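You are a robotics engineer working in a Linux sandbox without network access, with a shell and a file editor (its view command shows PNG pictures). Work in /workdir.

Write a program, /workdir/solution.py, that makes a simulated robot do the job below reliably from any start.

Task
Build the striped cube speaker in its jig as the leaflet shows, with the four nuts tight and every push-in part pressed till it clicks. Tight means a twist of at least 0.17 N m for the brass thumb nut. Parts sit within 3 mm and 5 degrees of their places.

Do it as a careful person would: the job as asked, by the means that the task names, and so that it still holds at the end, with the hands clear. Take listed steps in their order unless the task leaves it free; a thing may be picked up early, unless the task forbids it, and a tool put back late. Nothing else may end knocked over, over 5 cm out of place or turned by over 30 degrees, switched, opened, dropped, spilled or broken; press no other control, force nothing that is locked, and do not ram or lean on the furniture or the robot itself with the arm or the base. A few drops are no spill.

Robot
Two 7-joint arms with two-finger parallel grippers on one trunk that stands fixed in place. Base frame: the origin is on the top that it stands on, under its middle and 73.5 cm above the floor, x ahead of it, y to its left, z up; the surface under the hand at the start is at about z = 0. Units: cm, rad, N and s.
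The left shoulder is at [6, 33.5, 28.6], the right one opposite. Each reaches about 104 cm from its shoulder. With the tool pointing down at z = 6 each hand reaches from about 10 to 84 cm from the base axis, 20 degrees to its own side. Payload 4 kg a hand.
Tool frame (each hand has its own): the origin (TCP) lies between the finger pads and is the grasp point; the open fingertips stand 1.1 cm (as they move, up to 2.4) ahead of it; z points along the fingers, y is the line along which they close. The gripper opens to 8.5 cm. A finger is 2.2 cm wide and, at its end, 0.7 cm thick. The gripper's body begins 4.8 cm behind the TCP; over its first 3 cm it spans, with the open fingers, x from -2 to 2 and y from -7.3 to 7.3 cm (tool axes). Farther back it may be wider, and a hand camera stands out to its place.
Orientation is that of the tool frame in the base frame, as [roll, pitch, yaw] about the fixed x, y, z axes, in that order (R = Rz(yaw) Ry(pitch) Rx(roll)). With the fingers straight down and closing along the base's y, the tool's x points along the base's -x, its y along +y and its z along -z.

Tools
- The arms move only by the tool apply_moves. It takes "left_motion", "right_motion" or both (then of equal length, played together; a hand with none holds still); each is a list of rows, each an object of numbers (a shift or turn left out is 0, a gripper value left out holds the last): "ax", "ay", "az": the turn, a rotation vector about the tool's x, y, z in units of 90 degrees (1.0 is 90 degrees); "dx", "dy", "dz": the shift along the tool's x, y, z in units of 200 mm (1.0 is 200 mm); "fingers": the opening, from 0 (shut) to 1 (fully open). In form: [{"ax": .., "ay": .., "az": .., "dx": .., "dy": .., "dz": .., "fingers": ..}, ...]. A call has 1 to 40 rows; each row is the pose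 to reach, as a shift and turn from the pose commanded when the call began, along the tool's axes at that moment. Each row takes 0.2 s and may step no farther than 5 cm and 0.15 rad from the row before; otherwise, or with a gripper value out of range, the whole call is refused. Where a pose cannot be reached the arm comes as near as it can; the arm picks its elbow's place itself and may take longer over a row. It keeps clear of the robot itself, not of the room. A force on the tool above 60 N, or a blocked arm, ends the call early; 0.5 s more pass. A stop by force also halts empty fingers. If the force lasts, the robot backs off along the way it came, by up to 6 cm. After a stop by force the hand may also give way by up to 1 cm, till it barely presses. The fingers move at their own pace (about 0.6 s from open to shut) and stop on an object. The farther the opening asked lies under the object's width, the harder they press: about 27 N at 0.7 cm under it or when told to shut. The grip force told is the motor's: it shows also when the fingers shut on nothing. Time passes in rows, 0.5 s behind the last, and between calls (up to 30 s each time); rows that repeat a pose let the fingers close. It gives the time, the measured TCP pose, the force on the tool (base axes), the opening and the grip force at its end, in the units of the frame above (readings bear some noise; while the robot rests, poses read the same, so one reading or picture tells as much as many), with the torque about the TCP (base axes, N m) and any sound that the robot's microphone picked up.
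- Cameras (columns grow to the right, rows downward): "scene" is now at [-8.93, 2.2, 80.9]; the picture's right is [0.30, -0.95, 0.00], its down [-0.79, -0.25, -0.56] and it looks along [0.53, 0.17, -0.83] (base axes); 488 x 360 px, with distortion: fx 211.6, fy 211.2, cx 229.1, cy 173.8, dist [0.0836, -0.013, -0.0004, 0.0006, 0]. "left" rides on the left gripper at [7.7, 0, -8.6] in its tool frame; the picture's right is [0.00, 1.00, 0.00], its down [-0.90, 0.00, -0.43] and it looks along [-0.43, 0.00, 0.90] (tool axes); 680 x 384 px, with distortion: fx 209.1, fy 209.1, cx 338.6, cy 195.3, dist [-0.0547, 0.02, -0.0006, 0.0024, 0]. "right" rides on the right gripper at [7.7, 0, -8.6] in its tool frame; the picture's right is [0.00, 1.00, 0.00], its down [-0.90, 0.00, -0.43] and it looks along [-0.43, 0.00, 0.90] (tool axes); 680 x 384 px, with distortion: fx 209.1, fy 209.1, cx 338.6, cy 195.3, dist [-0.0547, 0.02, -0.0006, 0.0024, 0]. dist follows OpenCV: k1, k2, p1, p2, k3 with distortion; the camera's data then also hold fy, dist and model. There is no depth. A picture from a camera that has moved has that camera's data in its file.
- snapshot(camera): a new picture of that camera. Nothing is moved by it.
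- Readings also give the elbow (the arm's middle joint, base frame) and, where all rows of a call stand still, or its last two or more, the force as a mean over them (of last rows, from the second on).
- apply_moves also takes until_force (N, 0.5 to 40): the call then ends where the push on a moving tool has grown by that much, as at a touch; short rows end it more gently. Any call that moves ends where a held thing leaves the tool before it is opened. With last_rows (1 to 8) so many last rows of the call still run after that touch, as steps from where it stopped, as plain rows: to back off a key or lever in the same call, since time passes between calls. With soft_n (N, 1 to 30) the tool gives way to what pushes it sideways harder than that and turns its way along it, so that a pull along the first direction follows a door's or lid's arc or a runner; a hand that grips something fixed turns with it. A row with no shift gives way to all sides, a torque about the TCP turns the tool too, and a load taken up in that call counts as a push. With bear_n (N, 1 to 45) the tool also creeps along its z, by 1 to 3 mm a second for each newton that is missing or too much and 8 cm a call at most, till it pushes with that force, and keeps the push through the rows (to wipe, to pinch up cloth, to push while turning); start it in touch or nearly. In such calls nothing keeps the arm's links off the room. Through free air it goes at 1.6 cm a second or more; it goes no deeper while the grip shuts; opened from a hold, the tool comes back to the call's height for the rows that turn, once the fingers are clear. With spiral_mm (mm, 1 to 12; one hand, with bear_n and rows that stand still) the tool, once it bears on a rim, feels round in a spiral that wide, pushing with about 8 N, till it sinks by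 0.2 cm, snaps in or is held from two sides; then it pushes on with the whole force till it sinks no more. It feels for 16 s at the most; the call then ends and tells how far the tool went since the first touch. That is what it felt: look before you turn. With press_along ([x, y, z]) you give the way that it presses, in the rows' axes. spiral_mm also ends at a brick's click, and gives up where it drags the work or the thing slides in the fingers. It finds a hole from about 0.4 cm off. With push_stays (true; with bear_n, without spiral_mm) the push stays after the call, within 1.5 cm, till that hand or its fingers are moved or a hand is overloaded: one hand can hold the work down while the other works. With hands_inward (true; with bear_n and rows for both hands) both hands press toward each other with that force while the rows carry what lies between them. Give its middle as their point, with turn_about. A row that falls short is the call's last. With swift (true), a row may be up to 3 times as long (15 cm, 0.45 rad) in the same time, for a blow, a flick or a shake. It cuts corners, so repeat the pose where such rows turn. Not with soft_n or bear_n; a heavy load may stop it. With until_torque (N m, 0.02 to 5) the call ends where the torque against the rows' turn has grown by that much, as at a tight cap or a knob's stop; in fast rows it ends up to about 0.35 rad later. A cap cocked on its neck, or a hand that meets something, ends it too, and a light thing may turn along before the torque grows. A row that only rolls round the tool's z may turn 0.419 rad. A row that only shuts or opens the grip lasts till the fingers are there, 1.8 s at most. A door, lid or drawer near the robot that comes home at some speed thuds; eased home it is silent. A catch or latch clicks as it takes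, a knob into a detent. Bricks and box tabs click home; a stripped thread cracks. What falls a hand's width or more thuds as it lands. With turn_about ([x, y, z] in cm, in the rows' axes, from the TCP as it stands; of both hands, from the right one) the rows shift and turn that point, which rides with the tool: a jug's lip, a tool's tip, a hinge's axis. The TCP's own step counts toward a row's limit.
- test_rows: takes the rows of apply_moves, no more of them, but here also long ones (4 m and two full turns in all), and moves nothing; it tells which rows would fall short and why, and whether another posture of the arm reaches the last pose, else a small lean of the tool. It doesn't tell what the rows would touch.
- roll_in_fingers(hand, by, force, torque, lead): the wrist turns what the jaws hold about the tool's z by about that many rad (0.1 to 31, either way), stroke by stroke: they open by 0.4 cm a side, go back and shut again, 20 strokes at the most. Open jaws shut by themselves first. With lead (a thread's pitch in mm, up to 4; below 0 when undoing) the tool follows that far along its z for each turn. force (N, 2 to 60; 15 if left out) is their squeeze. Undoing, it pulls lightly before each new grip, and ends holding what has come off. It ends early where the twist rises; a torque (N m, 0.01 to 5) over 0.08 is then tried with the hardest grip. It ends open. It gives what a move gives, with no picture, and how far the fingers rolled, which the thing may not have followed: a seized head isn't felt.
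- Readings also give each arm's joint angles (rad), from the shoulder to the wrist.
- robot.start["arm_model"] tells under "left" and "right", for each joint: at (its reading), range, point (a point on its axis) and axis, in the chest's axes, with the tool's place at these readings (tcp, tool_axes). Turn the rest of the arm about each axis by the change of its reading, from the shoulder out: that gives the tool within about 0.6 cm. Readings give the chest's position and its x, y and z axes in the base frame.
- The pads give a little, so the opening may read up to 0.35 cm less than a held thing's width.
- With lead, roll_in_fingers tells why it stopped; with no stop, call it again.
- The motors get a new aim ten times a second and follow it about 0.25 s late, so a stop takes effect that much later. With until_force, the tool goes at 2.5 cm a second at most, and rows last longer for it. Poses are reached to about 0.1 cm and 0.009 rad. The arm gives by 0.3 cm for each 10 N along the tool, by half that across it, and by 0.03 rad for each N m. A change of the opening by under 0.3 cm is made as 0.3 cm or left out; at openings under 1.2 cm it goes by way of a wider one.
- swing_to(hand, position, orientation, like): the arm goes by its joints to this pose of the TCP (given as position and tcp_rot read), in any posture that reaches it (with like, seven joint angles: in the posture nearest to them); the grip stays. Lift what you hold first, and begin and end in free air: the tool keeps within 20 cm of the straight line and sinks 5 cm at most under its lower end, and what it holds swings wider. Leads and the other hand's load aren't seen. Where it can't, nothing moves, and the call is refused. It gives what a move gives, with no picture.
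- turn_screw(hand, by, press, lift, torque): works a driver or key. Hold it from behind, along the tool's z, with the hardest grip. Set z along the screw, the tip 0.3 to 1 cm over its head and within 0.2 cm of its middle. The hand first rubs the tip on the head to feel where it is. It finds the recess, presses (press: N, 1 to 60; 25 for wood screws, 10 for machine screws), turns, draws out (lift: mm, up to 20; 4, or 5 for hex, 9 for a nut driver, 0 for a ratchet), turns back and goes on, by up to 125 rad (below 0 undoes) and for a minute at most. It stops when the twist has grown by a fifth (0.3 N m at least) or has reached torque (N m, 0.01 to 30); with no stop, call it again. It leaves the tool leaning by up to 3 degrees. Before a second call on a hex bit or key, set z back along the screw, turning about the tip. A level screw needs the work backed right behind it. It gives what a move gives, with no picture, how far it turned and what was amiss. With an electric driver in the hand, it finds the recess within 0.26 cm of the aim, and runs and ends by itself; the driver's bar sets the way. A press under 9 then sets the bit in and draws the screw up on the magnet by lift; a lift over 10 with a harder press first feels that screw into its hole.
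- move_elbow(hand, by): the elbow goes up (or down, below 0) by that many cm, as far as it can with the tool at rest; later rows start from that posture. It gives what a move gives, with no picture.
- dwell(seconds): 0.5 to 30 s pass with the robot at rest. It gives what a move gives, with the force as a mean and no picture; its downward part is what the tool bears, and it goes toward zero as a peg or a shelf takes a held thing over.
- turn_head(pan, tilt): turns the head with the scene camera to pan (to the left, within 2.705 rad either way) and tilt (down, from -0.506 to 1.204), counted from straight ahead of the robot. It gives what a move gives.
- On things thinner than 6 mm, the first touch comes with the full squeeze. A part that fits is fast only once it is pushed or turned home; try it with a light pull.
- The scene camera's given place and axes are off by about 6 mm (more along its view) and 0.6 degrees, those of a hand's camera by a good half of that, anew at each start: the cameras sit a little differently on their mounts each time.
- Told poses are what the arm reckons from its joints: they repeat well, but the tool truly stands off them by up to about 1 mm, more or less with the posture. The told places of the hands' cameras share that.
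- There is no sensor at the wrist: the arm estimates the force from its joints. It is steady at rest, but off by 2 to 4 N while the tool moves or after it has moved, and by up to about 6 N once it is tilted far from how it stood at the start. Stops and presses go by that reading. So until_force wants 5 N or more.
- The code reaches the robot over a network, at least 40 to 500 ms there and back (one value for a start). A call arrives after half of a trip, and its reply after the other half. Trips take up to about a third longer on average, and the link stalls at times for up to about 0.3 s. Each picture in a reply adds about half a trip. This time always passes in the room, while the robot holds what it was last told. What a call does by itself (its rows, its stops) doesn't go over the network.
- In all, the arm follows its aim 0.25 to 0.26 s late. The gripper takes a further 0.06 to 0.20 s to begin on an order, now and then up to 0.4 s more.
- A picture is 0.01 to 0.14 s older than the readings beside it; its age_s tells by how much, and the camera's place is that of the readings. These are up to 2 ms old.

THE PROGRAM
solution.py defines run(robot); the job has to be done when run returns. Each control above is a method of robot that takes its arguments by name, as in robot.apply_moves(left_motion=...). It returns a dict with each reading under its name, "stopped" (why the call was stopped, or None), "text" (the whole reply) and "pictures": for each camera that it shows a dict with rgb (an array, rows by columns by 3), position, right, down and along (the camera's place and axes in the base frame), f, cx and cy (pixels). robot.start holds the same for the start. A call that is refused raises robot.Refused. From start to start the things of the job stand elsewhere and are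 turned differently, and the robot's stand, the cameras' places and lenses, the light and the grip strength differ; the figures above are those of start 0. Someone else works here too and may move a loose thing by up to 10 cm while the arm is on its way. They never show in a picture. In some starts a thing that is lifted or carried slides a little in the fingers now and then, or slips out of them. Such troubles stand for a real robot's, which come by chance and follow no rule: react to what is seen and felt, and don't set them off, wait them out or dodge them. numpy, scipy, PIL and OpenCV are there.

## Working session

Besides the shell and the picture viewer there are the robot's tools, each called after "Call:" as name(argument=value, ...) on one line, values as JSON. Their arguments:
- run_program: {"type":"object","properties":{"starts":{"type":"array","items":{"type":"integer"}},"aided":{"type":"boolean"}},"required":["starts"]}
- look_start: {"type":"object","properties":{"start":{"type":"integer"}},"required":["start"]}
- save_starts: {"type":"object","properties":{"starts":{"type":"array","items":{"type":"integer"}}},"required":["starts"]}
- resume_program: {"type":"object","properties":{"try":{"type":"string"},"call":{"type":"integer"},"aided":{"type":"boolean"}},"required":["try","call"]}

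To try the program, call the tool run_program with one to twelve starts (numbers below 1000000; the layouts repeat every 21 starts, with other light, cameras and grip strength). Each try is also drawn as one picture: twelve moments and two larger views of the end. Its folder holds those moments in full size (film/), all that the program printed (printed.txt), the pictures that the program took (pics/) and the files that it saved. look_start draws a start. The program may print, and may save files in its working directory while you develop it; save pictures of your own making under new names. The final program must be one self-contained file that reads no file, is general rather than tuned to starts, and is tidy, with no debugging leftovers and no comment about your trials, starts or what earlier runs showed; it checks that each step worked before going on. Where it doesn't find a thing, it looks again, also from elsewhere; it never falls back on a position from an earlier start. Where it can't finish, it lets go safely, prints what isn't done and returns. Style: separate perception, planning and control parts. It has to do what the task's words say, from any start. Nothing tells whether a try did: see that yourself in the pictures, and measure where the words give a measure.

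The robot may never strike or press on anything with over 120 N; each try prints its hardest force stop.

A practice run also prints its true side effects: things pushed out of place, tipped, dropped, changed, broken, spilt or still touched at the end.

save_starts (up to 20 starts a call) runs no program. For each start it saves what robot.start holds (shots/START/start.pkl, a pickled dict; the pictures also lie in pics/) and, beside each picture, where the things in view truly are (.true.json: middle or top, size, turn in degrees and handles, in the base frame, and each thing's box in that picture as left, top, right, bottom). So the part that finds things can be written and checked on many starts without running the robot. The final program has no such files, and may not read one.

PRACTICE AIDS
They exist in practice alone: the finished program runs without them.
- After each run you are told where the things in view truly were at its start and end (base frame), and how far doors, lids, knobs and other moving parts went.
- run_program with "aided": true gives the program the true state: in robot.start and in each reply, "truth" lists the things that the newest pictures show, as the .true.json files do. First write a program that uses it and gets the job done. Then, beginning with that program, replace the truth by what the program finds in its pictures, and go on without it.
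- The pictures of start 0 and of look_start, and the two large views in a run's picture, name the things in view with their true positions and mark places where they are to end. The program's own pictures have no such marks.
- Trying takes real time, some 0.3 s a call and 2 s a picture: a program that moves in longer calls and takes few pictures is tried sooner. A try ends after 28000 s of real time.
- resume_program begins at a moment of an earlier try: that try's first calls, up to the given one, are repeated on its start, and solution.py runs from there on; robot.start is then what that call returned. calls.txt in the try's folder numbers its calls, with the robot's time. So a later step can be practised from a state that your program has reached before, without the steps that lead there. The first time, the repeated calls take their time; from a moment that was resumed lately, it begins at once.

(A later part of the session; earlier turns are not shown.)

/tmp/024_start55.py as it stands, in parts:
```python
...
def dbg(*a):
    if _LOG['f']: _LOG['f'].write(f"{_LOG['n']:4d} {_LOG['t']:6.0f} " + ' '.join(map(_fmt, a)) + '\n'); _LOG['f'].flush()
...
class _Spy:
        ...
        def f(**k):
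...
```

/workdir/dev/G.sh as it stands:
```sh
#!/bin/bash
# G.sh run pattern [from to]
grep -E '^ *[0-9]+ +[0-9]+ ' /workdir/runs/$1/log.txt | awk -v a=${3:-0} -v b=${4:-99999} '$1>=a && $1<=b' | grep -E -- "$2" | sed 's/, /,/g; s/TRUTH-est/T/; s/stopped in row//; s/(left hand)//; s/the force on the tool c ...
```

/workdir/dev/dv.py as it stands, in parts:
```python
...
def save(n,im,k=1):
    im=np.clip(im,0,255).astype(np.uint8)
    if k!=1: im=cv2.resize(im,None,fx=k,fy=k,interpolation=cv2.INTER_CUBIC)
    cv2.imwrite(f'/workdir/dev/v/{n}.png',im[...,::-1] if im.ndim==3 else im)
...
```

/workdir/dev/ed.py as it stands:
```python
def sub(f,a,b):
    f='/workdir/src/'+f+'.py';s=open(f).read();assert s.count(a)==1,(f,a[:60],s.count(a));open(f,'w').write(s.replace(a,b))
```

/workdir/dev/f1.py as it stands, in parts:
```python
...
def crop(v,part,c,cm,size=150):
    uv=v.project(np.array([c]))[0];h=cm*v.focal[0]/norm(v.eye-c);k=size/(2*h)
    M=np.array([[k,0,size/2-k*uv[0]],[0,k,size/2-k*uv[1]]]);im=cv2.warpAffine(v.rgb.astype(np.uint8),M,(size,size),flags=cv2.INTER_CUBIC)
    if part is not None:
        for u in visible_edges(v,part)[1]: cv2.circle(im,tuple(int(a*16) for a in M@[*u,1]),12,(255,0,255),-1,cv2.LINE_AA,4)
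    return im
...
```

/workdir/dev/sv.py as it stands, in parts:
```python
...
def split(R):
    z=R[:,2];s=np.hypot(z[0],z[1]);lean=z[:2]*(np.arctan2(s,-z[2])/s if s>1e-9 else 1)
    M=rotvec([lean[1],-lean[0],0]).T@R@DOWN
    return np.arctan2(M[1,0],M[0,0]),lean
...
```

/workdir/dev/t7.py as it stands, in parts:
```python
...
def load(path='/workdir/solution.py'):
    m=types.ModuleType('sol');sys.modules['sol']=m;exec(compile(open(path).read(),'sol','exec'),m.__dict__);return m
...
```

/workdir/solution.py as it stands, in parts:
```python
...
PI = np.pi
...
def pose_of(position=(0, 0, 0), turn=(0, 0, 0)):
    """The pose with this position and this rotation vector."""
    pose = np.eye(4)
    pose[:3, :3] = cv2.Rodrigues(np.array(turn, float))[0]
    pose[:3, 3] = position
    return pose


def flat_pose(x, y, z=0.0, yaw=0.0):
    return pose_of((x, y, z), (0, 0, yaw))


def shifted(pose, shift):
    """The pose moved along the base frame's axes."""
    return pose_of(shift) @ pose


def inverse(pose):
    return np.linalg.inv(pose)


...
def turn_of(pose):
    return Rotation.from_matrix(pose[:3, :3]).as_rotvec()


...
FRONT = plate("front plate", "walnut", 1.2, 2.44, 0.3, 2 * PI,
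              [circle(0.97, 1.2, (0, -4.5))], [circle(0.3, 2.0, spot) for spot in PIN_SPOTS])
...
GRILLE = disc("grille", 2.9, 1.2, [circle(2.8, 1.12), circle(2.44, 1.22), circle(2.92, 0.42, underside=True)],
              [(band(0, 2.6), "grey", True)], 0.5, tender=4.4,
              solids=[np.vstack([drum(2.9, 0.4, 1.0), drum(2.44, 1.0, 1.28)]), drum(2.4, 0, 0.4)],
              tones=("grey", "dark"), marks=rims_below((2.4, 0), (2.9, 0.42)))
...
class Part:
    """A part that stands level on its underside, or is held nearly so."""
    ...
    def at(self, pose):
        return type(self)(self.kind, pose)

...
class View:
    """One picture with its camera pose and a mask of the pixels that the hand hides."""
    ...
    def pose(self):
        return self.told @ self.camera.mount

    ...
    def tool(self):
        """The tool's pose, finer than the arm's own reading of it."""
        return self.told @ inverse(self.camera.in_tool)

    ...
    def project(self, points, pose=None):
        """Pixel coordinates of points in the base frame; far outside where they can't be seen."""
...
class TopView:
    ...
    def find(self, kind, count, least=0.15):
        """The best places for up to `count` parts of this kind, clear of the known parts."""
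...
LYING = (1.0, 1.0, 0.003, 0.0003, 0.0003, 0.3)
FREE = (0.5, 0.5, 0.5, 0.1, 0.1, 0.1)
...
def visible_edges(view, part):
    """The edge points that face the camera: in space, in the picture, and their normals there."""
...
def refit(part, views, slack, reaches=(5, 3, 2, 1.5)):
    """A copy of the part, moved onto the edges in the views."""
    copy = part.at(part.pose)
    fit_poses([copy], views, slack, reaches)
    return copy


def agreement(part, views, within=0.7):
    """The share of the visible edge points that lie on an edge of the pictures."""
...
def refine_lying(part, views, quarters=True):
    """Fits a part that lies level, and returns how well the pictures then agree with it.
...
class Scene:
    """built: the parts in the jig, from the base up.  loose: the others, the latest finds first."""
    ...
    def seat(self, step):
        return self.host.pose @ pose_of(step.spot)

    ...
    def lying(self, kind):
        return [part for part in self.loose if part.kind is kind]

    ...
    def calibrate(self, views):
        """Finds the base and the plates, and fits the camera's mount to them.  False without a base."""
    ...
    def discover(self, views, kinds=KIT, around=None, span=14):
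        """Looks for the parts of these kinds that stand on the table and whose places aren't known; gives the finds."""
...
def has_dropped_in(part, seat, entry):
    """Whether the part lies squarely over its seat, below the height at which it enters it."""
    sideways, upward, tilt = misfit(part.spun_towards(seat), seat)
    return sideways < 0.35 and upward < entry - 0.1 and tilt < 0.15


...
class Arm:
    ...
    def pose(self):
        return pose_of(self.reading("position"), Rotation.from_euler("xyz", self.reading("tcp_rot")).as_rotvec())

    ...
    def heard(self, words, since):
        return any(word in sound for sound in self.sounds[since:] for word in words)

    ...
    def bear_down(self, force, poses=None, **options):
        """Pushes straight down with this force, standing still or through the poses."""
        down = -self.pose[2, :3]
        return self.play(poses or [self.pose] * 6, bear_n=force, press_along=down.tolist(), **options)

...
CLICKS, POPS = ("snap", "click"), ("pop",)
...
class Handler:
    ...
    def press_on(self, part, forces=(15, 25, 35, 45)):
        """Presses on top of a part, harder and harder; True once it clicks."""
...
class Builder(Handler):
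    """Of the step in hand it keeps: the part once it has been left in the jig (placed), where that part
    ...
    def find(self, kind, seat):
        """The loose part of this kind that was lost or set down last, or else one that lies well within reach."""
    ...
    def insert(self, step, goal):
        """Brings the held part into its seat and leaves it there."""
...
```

```bash
cd /workdir && grep -E "SETBACK" runs/02[458]_start*/log.txt | awk '$2>1500' | grep -v slipped | cut -c1-170 | head; cat runs/02[345678]_start*/log.txt | grep -E "# apply left_mo=6 bear_n=(15|25|35|45|32) " | grep -c stopped;  cat runs/02[345678]_start*/log.txt | grep -E "# apply left_mo=6 bear_n=(15|25|35|45|32) " | grep stopped | cut -c1-250 | sed 's/ q \[[^]]*\]//'; cat dev/hooks.py | head -70
```

```text
1
1164   2264    # apply left_mo=6 bear_n=35 [62.37, 12.03, 15.42] w 4.430 F [0.8, 0.2, 2.7] T 0.220  stopped in row 5 (left hand): the held thing left the tool; the commanded pose is now the measured one
# ---- development hooks (stripped from the final program) ----
import pickle as _pk, traceback as _tb
_LOG = {'f': None, 't': 0, 'n': 0, 'truth': [], 'rec': []}
_NM={'driver board':'birch driver board','front plate':'walnut front plate','battery':'battery pack','amplifier':'amplifier module','cone driver':'white cone driver','thumb nut':'brass thumb nut','tweeter':'copper dome tweeter','knob':'aluminium knob','button':'power button','grille':'round grille'}
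def _fmt(a):
    if isinstance(a, np.ndarray): return str(np.round(a, 2).tolist())
    if isinstance(a, float): return f'{a:.3f}'
    return str(a)
def dbg(*a):
    if _LOG['f']: _LOG['f'].write(f"{_LOG['n']:4d} {_LOG['t']:6.0f} " + ' '.join(map(_fmt, a)) + '\n'); _LOG['f'].flush()
def truth_of(part):
    c = apply(part.pose, [0, 0, {'front plate': 1.0, 'tweeter': .9}.get(part.kind.name, part.kind.height / 2)])
    T = [t for t in _LOG['truth'] if t['name'] == _NM.get(part.kind.name, part.kind.name)]
    if not T: return ''
    t = min(T, key=lambda t: norm(c - t['centre']))
    return f"TRUTH-est {np.round(t['centre'] - c, 2).tolist()} yaw {t['yaw']} tilt {t['tilt']}"
class _Spy:
    def __init__(s, r): s.r = r; s.start = r.start; s.Refused = r.Refused
    def __getattr__(s, n):
        def f(**k):
            try: r = getattr(s.r, n)(**k)
            except s.r.Refused as e:
                _LOG['rec'].append((n, k, str(e))); dbg('   # REFUSED', n, e); raise
            _LOG['n'] += 1; _LOG['t'] = r.get('time', _LOG['t'])
            if r.get('truth'):
                _LOG['truth'] = r['truth']
                for t in r['truth']:
                    K = _LOG.setdefault('known', {}).setdefault(t['name'], [])
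                    d = min((np.array(t['centre']) - c for c in K), key=norm, default=None)
                    if d is None or norm(d) > .12:
                        K.append(np.array(t['centre']))
                        if d is not None and _LOG['n'] > 27 and t['centre'][2] < 3 and norm(np.array(t['centre'][:2]) - _LOG.get('p', [0, 0])[:2]) > (7 if 'ring' in t['name'] or 'board' in t['name'] or 'plate' in t['name'] else 1) or t['tilt'] > 10: dbg('MOVED', t['name'], t['centre'], d, 'tilt', t['tilt'])
            if 'left_position' in r: _LOG['p'] = r['left_position']
            q = dict(r); q['pictures'] = {c: {a: b for a, b in p.items() if a != 'rgb'} for c, p in (r.get('pictures') or {}).items()}
            _LOG['rec'].append((n, k, q))
            if n != 'snapshot' and 'left_position' in r:
                o = {a: (len(b) if a.endswith('motion') else b) for a, b in k.items() if a not in ('press_along', 'like', 'hand', 'position', 'orientation')}
                dbg('   #', n[:5], *[f'{a[:7]}={b}' for a, b in o.items()], r['left_position'], 'w', r['left_opening'], 'F', r['left_contact_force'], 'T', r['left_torque'][2], 'q', np.array(r['left_joint angles']), r.get('heard') or '', (r['stopped'] or '')[:130])
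            return r
        return f
_run = run
def run(robot):
    global print
    _LOG.update(f=open('log.txt', 'w'), rec=[('start', {}, {k: v for k, v in robot.start.items() if k != 'pictures'})], n=0)
    import builtins
    print = lambda *a: (dbg('PRINT', *a), builtins.print(*[str(x)[:150] for x in a]))
    try: _run(_Spy(robot))
    except Exception: dbg(_tb.format_exc()); builtins.print(_tb.format_exc()[-500:])
    finally: _pk.dump(_LOG['rec'], open('rec.pkl', 'wb'))
```

```bash
cd /workdir && for f in runs/02[3-8]_start*/log.txt; do awk -v F=$f '/lowered grille/{f=1} f&&/SETBACK/{print F, $0}' $f | cut -c1-200; done
cat > dev/o1.py <<'E'
"""offline look at a final-build run: rebuild views from pics"""
import sys,glob,json,os,numpy as np
sys.path.insert(0,'/workdir')
from PIL import Image
import solution as S
from solution import *
run_='/workdir/runs/'+sys.argv[1]+'/pics/'
def pic(i):
    j=json.load(open(run_+f'{i:03d}_left.json'));j=dict(j.get('camera',j));j['rgb']=np.array(Image.open(run_+f'{i:03d}_left.png').convert('RGB'));return j
ids=sorted(int(os.path.basename(f).split('_')[0]) for f in glob.glob(run_+'*_left.json'))[1:]
sc=Scene()
def view(i,w):
    p=pic(i);axes=np.array([p['right'],p['down'],p['along']]).T
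    told=pose_of(p['position'],Rotation.from_matrix(axes).as_rotvec())
    return View(sc.camera,p,told@inverse(sc.camera.in_tool),w)
p0=json.load(open(run_+'000_left.json'));print(list(p0))
V=[view(i,8.5) for i in ids[:10]]
print(sc.calibrate(V),sc.camera.mount[:3,3],turn_of(sc.camera.mount))
sc.discover(V)
E
cat > dev/o2.py <<'E'
exec(open('/workdir/dev/o1.py').read())
from PIL import ImageDraw
g=sc.lying(GRILLE)[0];print('survey',g.pose[:3,3])
v1=view(822,6.8);t=g.at(g.pose);print(refine_lying(t,[v1],quarters=False),t.pose[:3,3])
v2=view(826,5.78);t2=refit(t,[v2],LYING);print(t2.pose[:3,3],agreement(t2,[v2]),(inverse(v2.tool)@t2.pose)[:3,3])
for dx in np.arange(-.4,.41,.1):
    q=t2.at(shifted(t2.pose,dx*v2.tool[:3,0]));r=refit(q,[v2],LYING)
    print(round(dx,1),round(agreement(q,[v2]),2),round(agreement(q,[v1]),2),(inverse(v2.tool)@r.pose)[:3,3].round(2),round(agreement(r,[v2]),2))
v3=view(830,5.78);t3=t2.at(v3.tool@inverse(v2.tool)@t2.pose);print('830',t3.pose[:3,3],agreement(t3,[v3]))
fr=Part(FRONT,flat_pose(57,12,10.8,0))
for i,w in((830,5.78),(846,4.4),(848,4.4),(983,5.78),(990,5.78),(1004,4.4),(1006,4.4)):
    v=view(i,w);f=refit(fr,[v],LYING);print(i,'front',f.pose[:3,3].round(2),round(agreement(f,[v]),2))
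for a,b in((846,848),(1004,1006)):
    vs=[view(a,4.4),view(b,4.4)];q=refit(Part(GRILLE,flat_pose(57,12,11.7,0)),vs,FREE);print(a,q.pose[:3,3],q.pose[:3,2],agreement(q,vs))
W=Image.new('RGB',(1800,600))
for k,(v,p) in enumerate(((v1,t),(v2,t2),(v3,t3))):
    _,px,_=visible_edges(v,p);c=v.project(p.pose[None,:3,3])[0].astype(int)
    im=Image.fromarray(np.uint8(255*(v.rgb/255)**.6)).crop((c[0]-75,c[1]-75,c[0]+75,c[1]+75)).resize((600,600),Image.LANCZOS);d=ImageDraw.Draw(im)
    for u in (px-c+75.5)*4: d.ellipse((u[0]-1,u[1]-1,u[0]+1,u[1]+1),fill=(255,0,0))
    W.paste(im,(600*k,0))
W.save('/workdir/dev/v/a.png')
E
python dev/o2.py 029_start106
```

```text
runs/025_start63/log.txt  753   1650 SETBACK the robot refused a move: it found no way there; nothing moved 
runs/025_start69/log.txt  742   1862 SETBACK the robot refused a move: it found no way there; nothing moved 
runs/027_start78/log.txt 1172   2279 SETBACK it didn't click 
['position', 'right', 'down', 'along', 'f', 'cx', 'cy', 'fy', 'dist', 'model', 'age_s']
True [ 0.23447057  0.14541589 -0.57846002] [-0.00197557 -0.00568069 -0.00290068]
survey [5.05640418e+01 2.34788724e+01 5.22657026e-04]
0.5670103092783505 [5.07591758e+01 2.31955463e+01 3.39805921e-04]
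[5.08163399e+01 2.31912435e+01 2.42997641e-04] 0.3707865168539326 [0.00694821 0.07479244 2.5187855 ]
-0.4 0.26 0.42 [-0.27 -0.01  2.52] 0.47
-0.3 0.42 0.41 [-0.26 -0.01  2.52] 0.48
-0.2 0.36 0.41 [-0.12  0.08  2.52] 0.39
-0.1 0.36 0.41 [-0.05 -0.03  2.52] 0.47
-0.0 0.37 0.52 [-0.01  0.04  2.52] 0.38
0.1 0.28 0.48 [0.07 0.16 2.52] 0.52
0.2 0.41 0.43 [0.11 0.16 2.52] 0.48
0.3 0.38 0.34 [0.26 0.16 2.52] 0.38
0.4 0.31 0.46 [0.35 0.17 2.52] 0.41
830 [56.95094909 11.97001993 12.81388818] 0.5168539325842697
830 front [56.88 11.97 10.8 ] 0.49
846 front [56.89 12.04 10.8 ] 0.48
848 front [56.91 12.15 10.8 ] 0.48
983 front [56.95 11.98 10.8 ] 0.47
990 front [56.89 11.98 10.8 ] 0.45
1004 front [56.87 12.02 10.8 ] 0.53
1006 front [56.91 12.1  10.8 ] 0.48
846 [57.16519807 12.21850277 11.97586893] [-0.02888623 -0.04571001  0.99853702] 0.6612021857923497
1004 [56.9047437  11.95460698 11.72809926] [-0.03555442  0.06959298  0.99694167] 0.7074468085106383
```

View /workdir/dev/v/a.png

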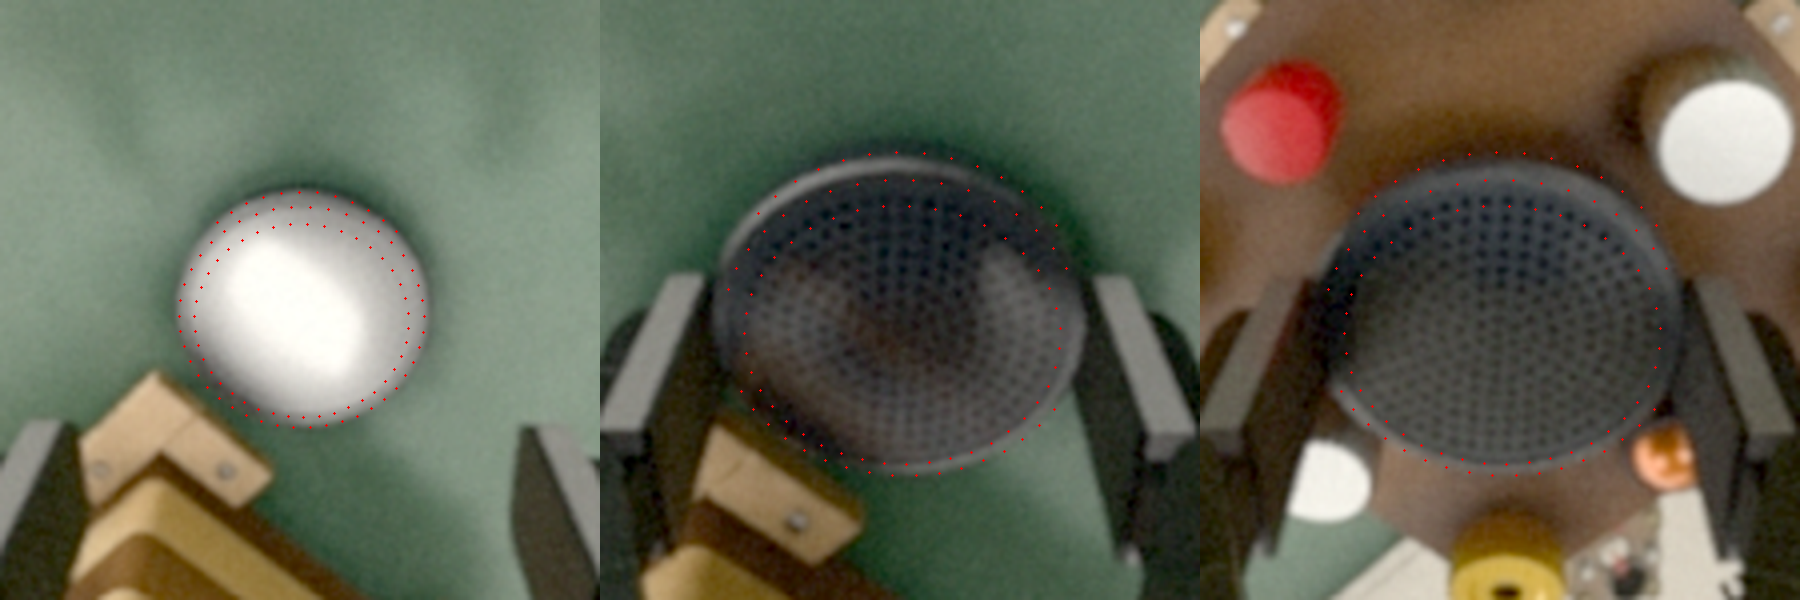

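```bash
cd /workdir && W=240 Q=1 dev/G.sh 025_start63 '.' 748 760; sed -n 1,140p src/52_grasp*.py | sed -n 1,84p; sed -n 117,160p src/52_grasp*.py; grep -n "def plan_clearing" -A32 src/54_righting*.py
```

```text
 748 1638 # apply 3 [56.94,12.02,16.59] w 4.440 F [0.0,1.9,-0.5] T 0.080 q [0.56,0.7,0.31,1.34,-0.22,1.14,-1.0] 
 749 1641 # apply 12 [53.91,12.05,19.74] w 4.440 F [0.6,3.0,1.6] T 0.260 q [0.48,0.59,0.12,1.4,-0.08,1.15,-0.34] 
 751 1646 # apply 20 [56.91,13.05,19.83] w 4.440 F [-0.5,1.6,2.0] T 0.170 q [0.64,0.68,0.5,1.3,-0.32,1.24,-1.7] 
 752 1646 inspect grille [-0.0,-0.05,0.11] 0.025 agree 0.712 0.988 
 753 1650 # apply 13 [39.92,25.93,29.98] w 4.440 F [2.9,1.2,1.2] T 0.170 q [0.7,0.11,0.56,1.78,-0.06,1.26,-1.7] 
 753 1650 # REFUSED swing_to it found no way there; nothing moved
 753 1650 SETBACK the robot refused a move: it found no way there; nothing moved 
 754 1651 # apply 4 [39.97,25.98,32.48] w 4.440 F [0.9,2.0,0.0] T 0.050 q [0.7,0.09,0.55,1.72,-0.04,1.34,-1.71] 
 755 1652 # apply 3 [39.98,26.01,30.0] w 4.440 F [0.0,0.5,1.6] T 0.170 q [0.68,0.11,0.55,1.78,-0.07,1.27,-1.69] 
# ======================================================================================
# Planning: how to take hold of a part so that it can also be put where it belongs.
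# ======================================================================================

PICK_SLACK, RELEASE_SLACK = 1.0, 0.5  # by how much the fingers stand wider than the part
LEANS = (0, 0.1, 0.2, 0.3, 0.45, 0.6, 0.75, 0.9, 1.0)
LEAST_GAP, GOOD_GAP = 0.1, 0.7
SHALLOW = 0.55  # the slim ends of the fingers are this long


@dataclass
class Transfer:
    """grasp: the tool's pose in the part's frame.  goal: the part's pose when it is let go."""
    grasp: np.ndarray
    goal: np.ndarray
    merit: float


def grasps(kind, lean, tip_height, lengthwise=False):
    """Tool poses in the part's frame, leaned about the line along which the fingers close."""
    tip_z = max(tip_height, 0.25 + FINGER_HALF_WIDTH * np.sin(lean))
    ahead = (kind.height - tip_z + FINGER_HALF_WIDTH * np.sin(lean)) * np.tan(lean) / 2
    if kind.hole:
        turns, sides = np.arange(4) * PI / 2, np.array([1, -1]) * (kind.hole + HALF_PLATE) / 2
    elif kind.period:
        turns, sides = (0, PI) if lengthwise else (-PI / 2, PI / 2), [0]
    else:
        turns, sides = np.arange(24) * PI / 12, [0]
    tips = [flat_pose(0, 0, 0, turn) @ tool_pose((sign * ahead, side, tip_z), 0, (sign * lean, 0))
            for turn in turns for side in sides for sign in ((1, -1) if lean else (1,))]
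    return [tip @ pose_of((0, 0, -tip_reach(grip_width(kind, tip)))) for tip in tips]


def grip_width(kind, grasp):
    """How wide the part is between the fingers."""
    sizes = [kind.width, kind.width if kind.hole else 2 * kind.half[1], kind.height]
    return sizes[abs(grasp[:3, 1]).argmax()]


def pose_merit(tool, opening, obstacles, farthest=EASY_REACH):
    """Higher for more room round the hand and an easier posture; None where it can't go."""
    if not (reachable(tool, farthest) and fits_room(tool, opening)):
        return None
    gap = clearance(tool, opening, obstacles)
    return min(gap, GOOD_GAP) + 0.03 * min(gap, 3) - 0.03 * abs(polar(tool)[3] + 2.6) if gap > LEAST_GAP else None


def possible_picks(part, lean, obstacles):
    """Pairs of merit and grasp.  Shallow and lengthwise grips, for parts that are hemmed in, count for less."""
    kind = part.kind
    choices = [(0, grasps(kind, lean, kind.tip_height))]
    if not kind.hole and not lean:
        choices.append((1, grasps(kind, 0, kind.height - SHALLOW)))
    if kind.period == PI and lean < 0.35:
        choices.append((0.3, grasps(kind, lean, 0, lengthwise=True)))
    merits = [(pose_merit(part.pose @ grasp, grip_width(kind, grasp) + PICK_SLACK, obstacles), cost, grasp)
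              for cost, choice in choices for grasp in choice]
    return [(merit - cost, grasp) for merit, cost, grasp in merits if merit is not None]


def plan_transfer(part, seat, obstacles):
    """The best way to bring the part from where it lies to its seat in one grip, or None."""
    kind, options = part.kind, []
    known = {}

    def place_merit(tool, width):
        key = (tool.round(3) + 0.0).tobytes()
        if key not in known:
            known[key] = pose_merit(tool, width + RELEASE_SLACK, obstacles, FARTHEST)
        return known[key]

    for lean in LEANS[:3] if kind.hole else LEANS[:1]:
        for merit, grasp in possible_picks(part, lean, obstacles):
            for turn in [0.0] if kind.period else np.arange(-12, 12) * PI / 12:
                for drop in (0.0, 0.4, 0.8, 1.2) if kind.hole else (0.0,):
                    goal = seat @ flat_pose(0, 0, drop, turn)
                    placing = place_merit(goal @ grasp, grip_width(kind, grasp))
                    if placing is not None:
                        swing = abs(polar(goal @ grasp)[3] - polar(part.pose @ grasp)[3])
                        cost = 3 * lean + 0.2 * drop + 0.01 * swing
                        options.append(Transfer(grasp, goal, merit + placing - cost))
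    return max(options, key=lambda option: option.merit, default=None)


                    for merit, grasp in picks]
        placings = [placing for placing in placings if placing[1] is not None]
        if not placings:
            continue
        merit, placing, grasp = max(placings, key=lambda placing: placing[0] + placing[1])
        onward = Transfer(grasp, pose, 0) if seat is None else plan_transfer(Part(kind, pose), seat, obstacles)
        if onward:
            cost = 0.01 * gap_between(pose, part.pose) + pose[2, 3]
            options.append(Transfer(grasp, pose, merit + placing + onward.merit - cost))
            roomy += placing > 0.5
        if roomy > (25 if kind.hole else 2):
            break
    return max(options, key=lambda option: option.merit, default=None)
177:def plan_clearing(scene, part, seat, tried):
178-    """Which part to move first, and how, when this one can't be gripped for its seat as it lies:
179-    the part itself, or else a neighbour that is in the way."""
180-    footprint = KDTree(part.top[:, :2])
181-    gaps = {other: footprint.query(other.top[:, :2])[0].min() for other in scene.loose if other is not part}
182-    for mover in [part] + sorted((other for other in gaps if gaps[other] < 4), key=gaps.get):
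183-        obstacles, shelves = scene.obstacles(mover), [shelf for shelf in scene.lying(BOARD) if shelf is not mover]
184-        level = not isinstance(mover, Fallen)
185-        staging = level and plan_staging(mover, seat if mover is part else None, obstacles, shelves)
186-        staging = staging or plan_righting(mover, obstacles, tried)
187-        if staging:
188-            return mover, staging
189-    return part, None
```

```bash
cd /workdir/dev && cat ../build.sh && cat e_drop2.py | head -50 && python - <<'E'
from ed import sub
sub('80_job','''    """Of the step in hand it keeps: the part once it has been left in the jig (placed), where that part
    was taken from (origin) or lost (lost_at), the tool's poses of all grips so far (tried), and how many
    sounds had been heard before (since)."""''','''    """Of the step in hand it keeps: the part once it has been left in the jig (placed), where that part
    was taken from (origin) or lost (lost_at), whether it has just been pressed in vain (stuck), the tool's
    poses of all grips so far (tried), and how many sounds had been heard before (since)."""''')
sub('80_job','''        self.tried, self.since = [], 0
''','''        self.stuck, self.tried, self.since = False, [], 0
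''')
sub('80_job','''        self.tried, self.since = [], len(self.arm.sounds)
''','''        self.stuck, self.tried, self.since = False, [], len(self.arm.sounds)
''')
sub('80_job','''        scene, seat = self.scene, self.scene.seat(step)
        for _ in range(6):
            part = self.find(step.kind, seat)
            if has_dropped_in(part, seat, step.entry):
''','''        scene, seat = self.scene, self.scene.seat(step)
        stuck, self.stuck = self.stuck, False
        for _ in range(6):
            part = self.find(step.kind, seat)
            if has_dropped_in(part, seat, step.entry) and not stuck:
''')
sub('80_job','''            self.placed, self.lost_at = None, seat
''','''            self.placed, self.lost_at, self.stuck = None, seat, step.fixing == "pushed"
''')
sub('80_job','''any(self.press_on(part, (15, 25, 32)) for''','''any(self.press_on(part) for''')
sub('70_hand','''forces=(15, 25, 35, 45)):''','''forces=(15, 25, 35)):''')
sub('70_hand','''            if not self.arm.heard(CLICKS, since):
                self.arm.bear_down(force)
                dbg('  press', force, self.arm.pose[2, 3] - tool[2, 3], self.arm.sounds[since:])  #dbg
''','''            if self.arm.heard(CLICKS, since) or self.arm.bear_down(force):
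                break
            dbg('  press', force, self.arm.pose[2, 3] - tool[2, 3], self.arm.sounds[since:])  #dbg
''')
E
cat > e_off.py <<'E'
# experiment: the first insertion of pushed parts is aimed off its seat, without the spiral
_ins, _push = Builder.insert, Builder.push_in
_seen = set(); _rng = np.random.default_rng()
def _insert(self, step, goal):
    self._off = step.fixing == 'pushed' and id(step) not in _seen and (step.kind is GRILLE or _rng.random() < 0.6)
    _seen.add(id(step))
    if self._off:
        a = _rng.uniform(0, 2 * PI); r = _rng.uniform(0.2, 0.32)
        goal = shifted(goal, (r * np.cos(a), r * np.sin(a), 0)); dbg('OFFSET', step.kind.name, r, a)
    return _ins(self, step, goal)
def _push_in(self, step, goal, on_rim):
    return _push(self, step, goal, on_rim and not self._off)
Builder.insert, Builder.push_in = _insert, _push_in
E
cd .. && ./build.sh dev/e_off.py && tail -30 solution.py | head -5
```

```text
#!/bin/bash
# build.sh [final|extra.py]
cd /workdir
python - "$@" <<'PY'
import glob,sys
s='\n\n'.join(open(f).read() for f in sorted(glob.glob('src/*.py')))
if sys.argv[1:]==['final']: s=''.join(l for l in s.splitlines(True) if not l.rstrip().endswith('#dbg'))
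else: s+=''.join('\n\n'+open(f).read() for f in sys.argv[1:])+'\n\n'+open('dev/hooks.py').read()
compile(s,'solution.py','exec');open('solution.py','w').write(s);print(len(s.splitlines()),'lines')
PY
# dev: lets go of parts early on their way, as real slips do; nuts are only started
ATTEMPTS = 5
_drop = {'rng': None, 'left': 0}
_travel, _carry_out, _prepare = Handler.travel, Builder.carry_out, Builder.prepare
def _state(kind, near):
    T = [t for t in _LOG['truth'] if t['name'] == _NM.get(kind.name, kind.name)]
    T.sort(key=lambda t: norm(np.array(t['centre'][:2]) - near[:2, 3]))
    return [(t['centre'], 'tilt', t['tilt']) for t in T[:1]]
def travel(self, goal, opening=None, **k):
    if not (_drop['left'] and self.held) or (goal[2, 3] < 5 and _drop['rng'].random() < 0.6): return _travel(self, goal, opening, **k)
    outline = self.held.kind.outline[::3]
    load = apply(inverse(self.grasp), np.vstack([outline, outline + self.held.kind.height * UP]))
    poses = [p for way in route(self.arm.pose, goal, self.arm.opening, self.scene.obstacles(), load) for p in sample_way(way)] + [goal] * 4
    hi = min(len(poses) - 3, 17)
    lo = next((i for i, p in enumerate(poses[:hi]) if (p @ inverse(self.grasp))[2, 3] > 2.6), max(hi // 2, 1))
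    k = int(_drop['rng'].integers(max(min(lo, hi - 1), 1), max(hi, 2))); _drop['left'] -= 1
    start = self.arm.pose
    rows = [row_for(inverse(start) @ p, self.held_width + 1.2 if i >= k - 1 else None) for i, p in enumerate(poses[:k + 3])]
    self.arm.call('apply_moves', left_motion=rows)
    self.arm.set_fingers(0)
    at = poses[k] @ inverse(self.grasp)
    dbg('DROP', self.held.kind.name, 'at', at[:3, 3].round(1), 'v', round(float(norm((poses[k + 1] - poses[k])[:3, 3] * 5))))
    self.check_hold()
Handler.travel = travel
def tighten(self, nut, free_strokes):
    if free_strokes: self.arm.set_fingers(NUT_OPENING); self.arm.draw_back(1.6)
    return True
Handler.tighten = tighten
def carry_out(self, step):
    _drop['left'] = int(_drop['rng'].random() < (0.3 if step.kind is NUT else 0.6))
    _carry_out(self, step)
Builder.carry_out = carry_out
def prepare(self):
    _drop['rng'] = np.random.default_rng(int(np.sum(self.robot.start['pictures']['scene']['rgb'][::7, ::7].astype(int))))
    _prepare(self)
Builder.prepare = prepare
2297 lines
        def f(**k):
            try: r = getattr(s.r, n)(**k)
            except s.r.Refused as e:
                _LOG['rec'].append((n, k, str(e))); dbg('   # REFUSED', n, e); raise
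            _LOG['n'] += 1; _LOG['t'] = r.get('time', _LOG['t'])
```

Call:
run_program(starts=[106,57,78], aided=true)

```text
start 106: the program ran to its end; ended at 562 s after 222 calls; force stops 0; side effects: none; picture: runs/030_start106/film.png
truly, at the start (base frame, cm): felt damper middle [25.5, 23.5, 2.0], turned 161.0 degrees; birch ring middle [92.1, 26.9, 1.0], turned -162.0 degrees; walnut ring middle [76.3, 29.6, 1.0], turned 175.0 degrees; birch ring middle [72.3, 10.8, 1.0], turned 169.0 degrees; walnut ring middle [94.6, 9.7, 1.0], turned 170.0 degrees; birch driver board middle [39.0, 12.6, 0.8], turned -174.0 degrees; white cone driver middle [63.3, 25.7, 1.8], turned 158.0 degrees; walnut front plate middle [17.0, 11.9, 1.0], turned 166.0 degrees; battery pack middle [43.8, 23.7, 1.1], turned 171.0 degrees; amplifier module middle [37.1, 26.0, 1.1], turned 175.0 degrees; port tube middle [31.4, 22.4, 2.4], turned 156.0 degrees; brass thumb nut middle [46.3, 36.0, 0.7], turned -174.0 degrees; brass thumb nut middle [39.3, 31.7, 0.7], turned -149.0 degrees; brass thumb nut middle [32.9, 36.4, 0.7], turned 179.0 degrees; brass thumb nut middle [27.8, 29.8, 0.7], turned 158.0 degrees; copper dome tweeter middle [28.6, 34.3, 0.9], turned -179.0 degrees
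truly, at the end (base frame, cm): felt damper middle [57.0, 14.5, 3.6], turned 132.0 degrees; birch ring middle [92.1, 26.9, 1.0], turned -162.0 degrees; walnut ring middle [76.3, 29.6, 1.0], turned 175.0 degrees; birch ring middle [72.3, 10.8, 1.0], turned 169.0 degrees; walnut ring middle [94.6, 9.7, 1.0], turned 170.0 degrees; birch driver board middle [39.0, 12.6, 0.8], turned -174.0 degrees; white cone driver middle [63.3, 25.7, 1.8], turned 158.0 degrees; walnut front plate middle [17.0, 11.9, 1.0], turned 166.0 degrees; battery pack middle [59.6, 12.0, 2.1], turned 179.0 degrees; amplifier module middle [54.4, 12.1, 2.1], turned 179.0 degrees; port tube middle [56.6, 10.6, 3.0], turned 164.0 degrees; brass thumb nut middle [46.3, 36.0, 0.7], turned -174.0 degrees; brass thumb nut middle [39.3, 31.7, 0.7], turned -149.0 degrees; brass thumb nut middle [32.9, 36.4, 0.7], turned 179.0 degrees; brass thumb nut middle [27.8, 29.8, 0.7], turned 158.0 degrees; copper dome tweeter middle [28.6, 34.3, 0.9], turned -179.0 degrees
Stopped at the port tube: no way to grip it was found.
Not done: port tube, birch ring, walnut ring, birch ring, walnut ring, driver board, cone driver, front plate, thumb nut, thumb nut, thumb nut, thumb nut, butto

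start 57: the program ran to its end; ended at 3269 s after 1357 calls; force stops 0; side effects: none; picture: runs/030_start57/film.png
truly, at the start (base frame, cm): felt damper middle [29.5, 24.1, 2.0], turned -178.0 degrees; birch ring middle [98.1, 27.8, 1.0], turned -166.0 degrees; walnut ring middle [79.5, 28.1, 1.0], turned 180.0 degrees; birch ring middle [79.9, 13.3, 1.0], turned 175.0 degrees; walnut ring middle [97.0, 12.1, 1.0], turned 170.0 degrees; birch driver board middle [47.5, 13.4, 0.8], turned 179.0 degrees; white cone driver middle [66.9, 27.3, 1.8], turned -165.0 degrees; walnut front plate middle [25.9, 13.8, 1.0], turned 171.0 degrees; battery pack middle [49.8, 25.2, 1.1], turned -172.0 degrees; amplifier module middle [45.3, 26.3, 1.1], turned -175.0 degrees; port tube middle [39.4, 24.5, 2.4], turned 164.0 degrees; brass thumb nut middle [48.9, 31.6, 0.7], turned -175.0 degrees; brass thumb nut middle [43.8, 32.2, 0.7], turned -165.0 degrees; brass thumb nut middle [38.3, 35.5, 0.7], turned -168.0 degrees; brass thumb nut middle [38.8, 29.9, 0.7], turned -161.0 degrees; copper dome tweeter middle [30.4, 35.1, 0.9], turned -147.0 degrees
truly, at the end (base frame, cm): birch ring middle [62.0, 10.5, 6.8], turned 179.0 degrees; walnut ring middle [61.9, 10.4, 4.9], turned 179.0 degrees; birch ring middle [61.9, 10.3, 3.0], turned 179.0 degrees; walnut ring middle [62.1, 10.7, 8.7], turned 179.0 degrees; birch driver board middle [62.1, 10.9, 10.4], turned 179.0 degrees; walnut front plate middle [62.1, 10.9, 12.2], turned 179.0 degrees; brass thumb nut middle [66.6, 6.4, 13.4], turned -99.0 degrees; brass thumb nut middle [57.4, 6.6, 13.5], turned -128.0 degrees; brass thumb nut middle [57.6, 15.7, 12.9], turned -119.0 degrees; brass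 thumb nut middle [66.8, 15.5, 12.8], turned -74.0 degrees; copper dome tweeter middle [61.8, 7.8, 13.5], turned -165.0 degrees; aluminium knob middle [57.5, 11.1, 13.3], turned -155.0 degrees; aluminium knob middle [66.7, 10.9, 13.2], turned 161.0 degrees; round grille middle [62.3, 12.2, 13.2], turned 149.0 degrees; walnut speaker back middle [62.0, 10.6, 6.9], turned 179.0 degrees; black lead middle [33.2, -34.2, 0.2]
Stopped at the grille: it wasn't found.
Not done: grille

start 78: the program ran to its end; ended at 2277 s after 950 calls; force stops 1, the hardest at 60 N; side effects: none; picture: runs/030_start78/film.png
truly, at the start (base frame, cm): felt damper middle [29.5, 24.1, 2.0], turned -178.0 degrees; birch ring middle [98.1, 27.8, 1.0], turned -166.0 degrees; walnut ring middle [79.5, 28.1, 1.0], turned 180.0 degrees; birch ring middle [79.9, 13.3, 1.0], turned 175.0 degrees; walnut ring middle [97.0, 12.1, 1.0], turned 170.0 degrees; birch driver board middle [47.5, 13.4, 0.8], turned 179.0 degrees; white cone driver middle [66.9, 27.3, 1.8], turned -165.0 degrees; walnut front plate middle [25.9, 13.8, 1.0], turned 171.0 degrees; battery pack middle [49.8, 25.2, 1.1], turned -172.0 degrees; amplifier module middle [45.3, 26.3, 1.1], turned -175.0 degrees; port tube middle [39.4, 24.5, 2.4], turned 164.0 degrees; brass thumb nut middle [48.9, 31.6, 0.7], turned -175.0 degrees; brass thumb nut middle [43.8, 32.2, 0.7], turned -165.0 degrees; brass thumb nut middle [38.3, 35.5, 0.7], turned -168.0 degrees; brass thumb nut middle [38.8, 29.9, 0.7], turned -161.0 degrees; copper dome tweeter middle [30.4, 35.1, 0.9], turned -147.0 degrees
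truly, at the end (base frame, cm): birch ring middle [61.9, 12.0, 6.3], turned 180.0 degrees; walnut ring middle [61.9, 12.0, 4.4], turned 180.0 degrees; birch ring middle [61.9, 12.0, 2.5], turned 180.0 degrees; walnut ring middle [62.0, 12.0, 8.2], turned 180.0 degrees; birch driver board middle [62.0, 12.0, 10.0], turned 180.0 degrees; white cone driver middle [61.9, 12.0, 9.8], turned 128.0 degrees; walnut front plate middle [62.0, 12.0, 11.8], turned 180.0 degrees; brass thumb nut middle [66.6, 7.5, 12.7], turned -124.0 degrees; brass thumb nut middle [57.4, 7.5, 12.7], turned -51.0 degrees; brass thumb nut middle [57.4, 16.7, 12.7], turned 105.0 degrees; brass thumb nut middle [66.6, 16.7, 12.7], turned 120.0 degrees; copper dome tweeter middle [30.4, 35.1, 0.9], turned -147.0 degrees; aluminium knob middle [29.9, 30.0, 0.8], turned -168.0 degrees; aluminium knob middle [24.9, 35.1, 0.8], turned 147.0 degrees; power button middle [-7.2, 22.6, 0.8], turned 7.0 degrees; round grille middle [58.4, 24.1, 0.6], turned -173.0 degrees
Stopped at the button: it wasn't found.
Not done: button, knob, knob, tweeter, grille
```

```bash
cd /workdir && for r in 030_start106; do W=200 dev/G.sh $r 'OFFSET|lowered|spiral|bear |press |inspect|SETBACK|MOVED|made out|transfer|staging|take |snap|pop|thud' | grep -v '# apply' | head -70; done
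```

```text
 29 81 transfer amplifier [36.96,26.14] merit 0.913 drop 0.000 turn -0.000 at [0.0,0.0,3.48]
 36 108 take amplifier off [-0.03,0.0,-0.01] agree 0.565 0.009 w 2.000 T [0.08,0.03,-0.0] yaw 175.0 tilt 0
 42 120 lowered amplifier 0.426 ['']
 43 122 bear 0.026 ['snap']
 51 140 inspect amplifier [0.06,0.04,0.42] 0.001 agree 0.693 1.000 T [0.08,-0.11,-0.42] yaw 179.0 tilt 0
 51 140 transfer battery [43.66,23.78] merit 0.903 drop 0.000 turn -0.004 at [0.0,0.0,3.49]
 57 150 take battery off [-0.1,0.03,0.05] agree 0.737 0.000 w 1.800 T [0.09,0.15,-0.0] yaw 171.0 tilt 0
 61 160 lowered battery 0.511 ['']
 62 173 spiral -0.009 6 : it sank and bears again,or is held from two sides
 69 189 inspect battery [-0.01,-0.06,0.04] 0.000 agree 0.696 0.999 T [0.17,0.02,-0.04] yaw 179.0 tilt 0
 69 189 staging felt damper [25.35,23.59,0.0] 0 -> [28.0,14.0,0.0] 0 2.885
 76 203 take felt damper off [-0.05,0.01,0.09] agree 0.432 0.000 w 2.080 T [0.19,0.04,-0.0] yaw 160.0 tilt 0
 81 213 transfer felt damper [28.05,14.01] merit 1.537 drop 0.000 turn -0.521 at [0.0,0.0,4.64]
 87 223 take felt damper off [-0.02,-0.11,0.04] agree 0.568 0.000 w 2.050 T [0.2,-0.1,-0.0] yaw 160.0 tilt 0
 93 234 lowered felt damper 1.409 ['']
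 99 246 inspect felt damper [0.03,-0.0,0.26] 0.001 agree 0.752 1.000 T [0.09,-0.12,-0.25] yaw 133.0 tilt 0
 99 246 transfer port tube [31.25,22.51] merit 1.500 drop 0.000 turn -0.520 at [0.0,0.0,5.48]
 105 257 take port tube off [0.04,-0.03,0.01] agree 0.756 0.000 w 1.950 T [0.17,-0.03,-0.0] yaw 155.0 tilt 0
 106 259 OFFSET port tube 0.246 5.054
 111 268 lowered port tube 0.576 ['']
 112 270 bear 0.566 ['']
 114 274 MOVED port tube [56.6,10.5,3.0] [-0.5,1.3,-1.0] tilt 62
 118 281 press 15 -2.302 ['','']
 119 283 press 25 -2.612 ['','','']
 120 286 MOVED battery pack [59.7,11.9,2.1] [0.1,-0.1,0.0] tilt 0
 120 286 MOVED amplifier module [54.5,11.9,2.1] [0.1,-0.1,0.0] tilt 0
 120 286 press 35 -2.742 ['','','','']
 126 298 inspect port tube [0.05,0.01,0.0] 0.000 agree 0.330 0.613 T [-0.34,1.19,-0.4] yaw 164.0 tilt 62
 126 298 SETBACK it didn't click 
 142 336 made out port tube [56.51,10.68,3.15] tilt 61 fill 0.737 ev 70.152 agree 0.729 T [0.09,-0.08,-0.15] yaw 164.0 tilt 62
 142 336 SETBACK no way to grip it was found 
 155 371 made out port tube [56.5,10.7,3.1] tilt 62 fill 0.733 ev 66.662 agree 0.706 T [0.1,-0.1,-0.1] yaw 164.0 tilt 62
 155 371 SETBACK no way to grip it was found 
 168 406 made out port tube [56.52,10.69,3.13] tilt 62 fill 0.742 ev 58.096 agree 0.650 T [0.08,-0.09,-0.13] yaw 164.0 tilt 62
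 168 406 SETBACK no way to grip it was found 
 181 442 made out port tube [56.49,10.71,3.1] tilt 63 fill 0.749 ev 70.276 agree 0.699 T [0.11,-0.11,-0.1] yaw 164.0 tilt 62
 181 442 SETBACK no way to grip it was found 
 194 477 made out port tube [56.5,10.7,3.1] tilt 62 fill 0.735 ev 66.575 agree 0.697 T [0.1,-0.1,-0.1] yaw 164.0 tilt 62
 194 477 SETBACK no way to grip it was found 
 207 513 made out port tube [56.49,10.71,3.12] tilt 62 fill 0.742 ev 72.148 agree 0.692 T [0.11,-0.11,-0.12] yaw 164.0 tilt 62
 207 513 SETBACK no way to grip it was found 
 220 548 made out port tube [56.5,10.69,3.13] tilt 62 fill 0.739 ev 66.524 agree 0.677 T [0.1,-0.09,-0.13] yaw 164.0 tilt 62
 220 548 SETBACK no way to grip it was found 
```

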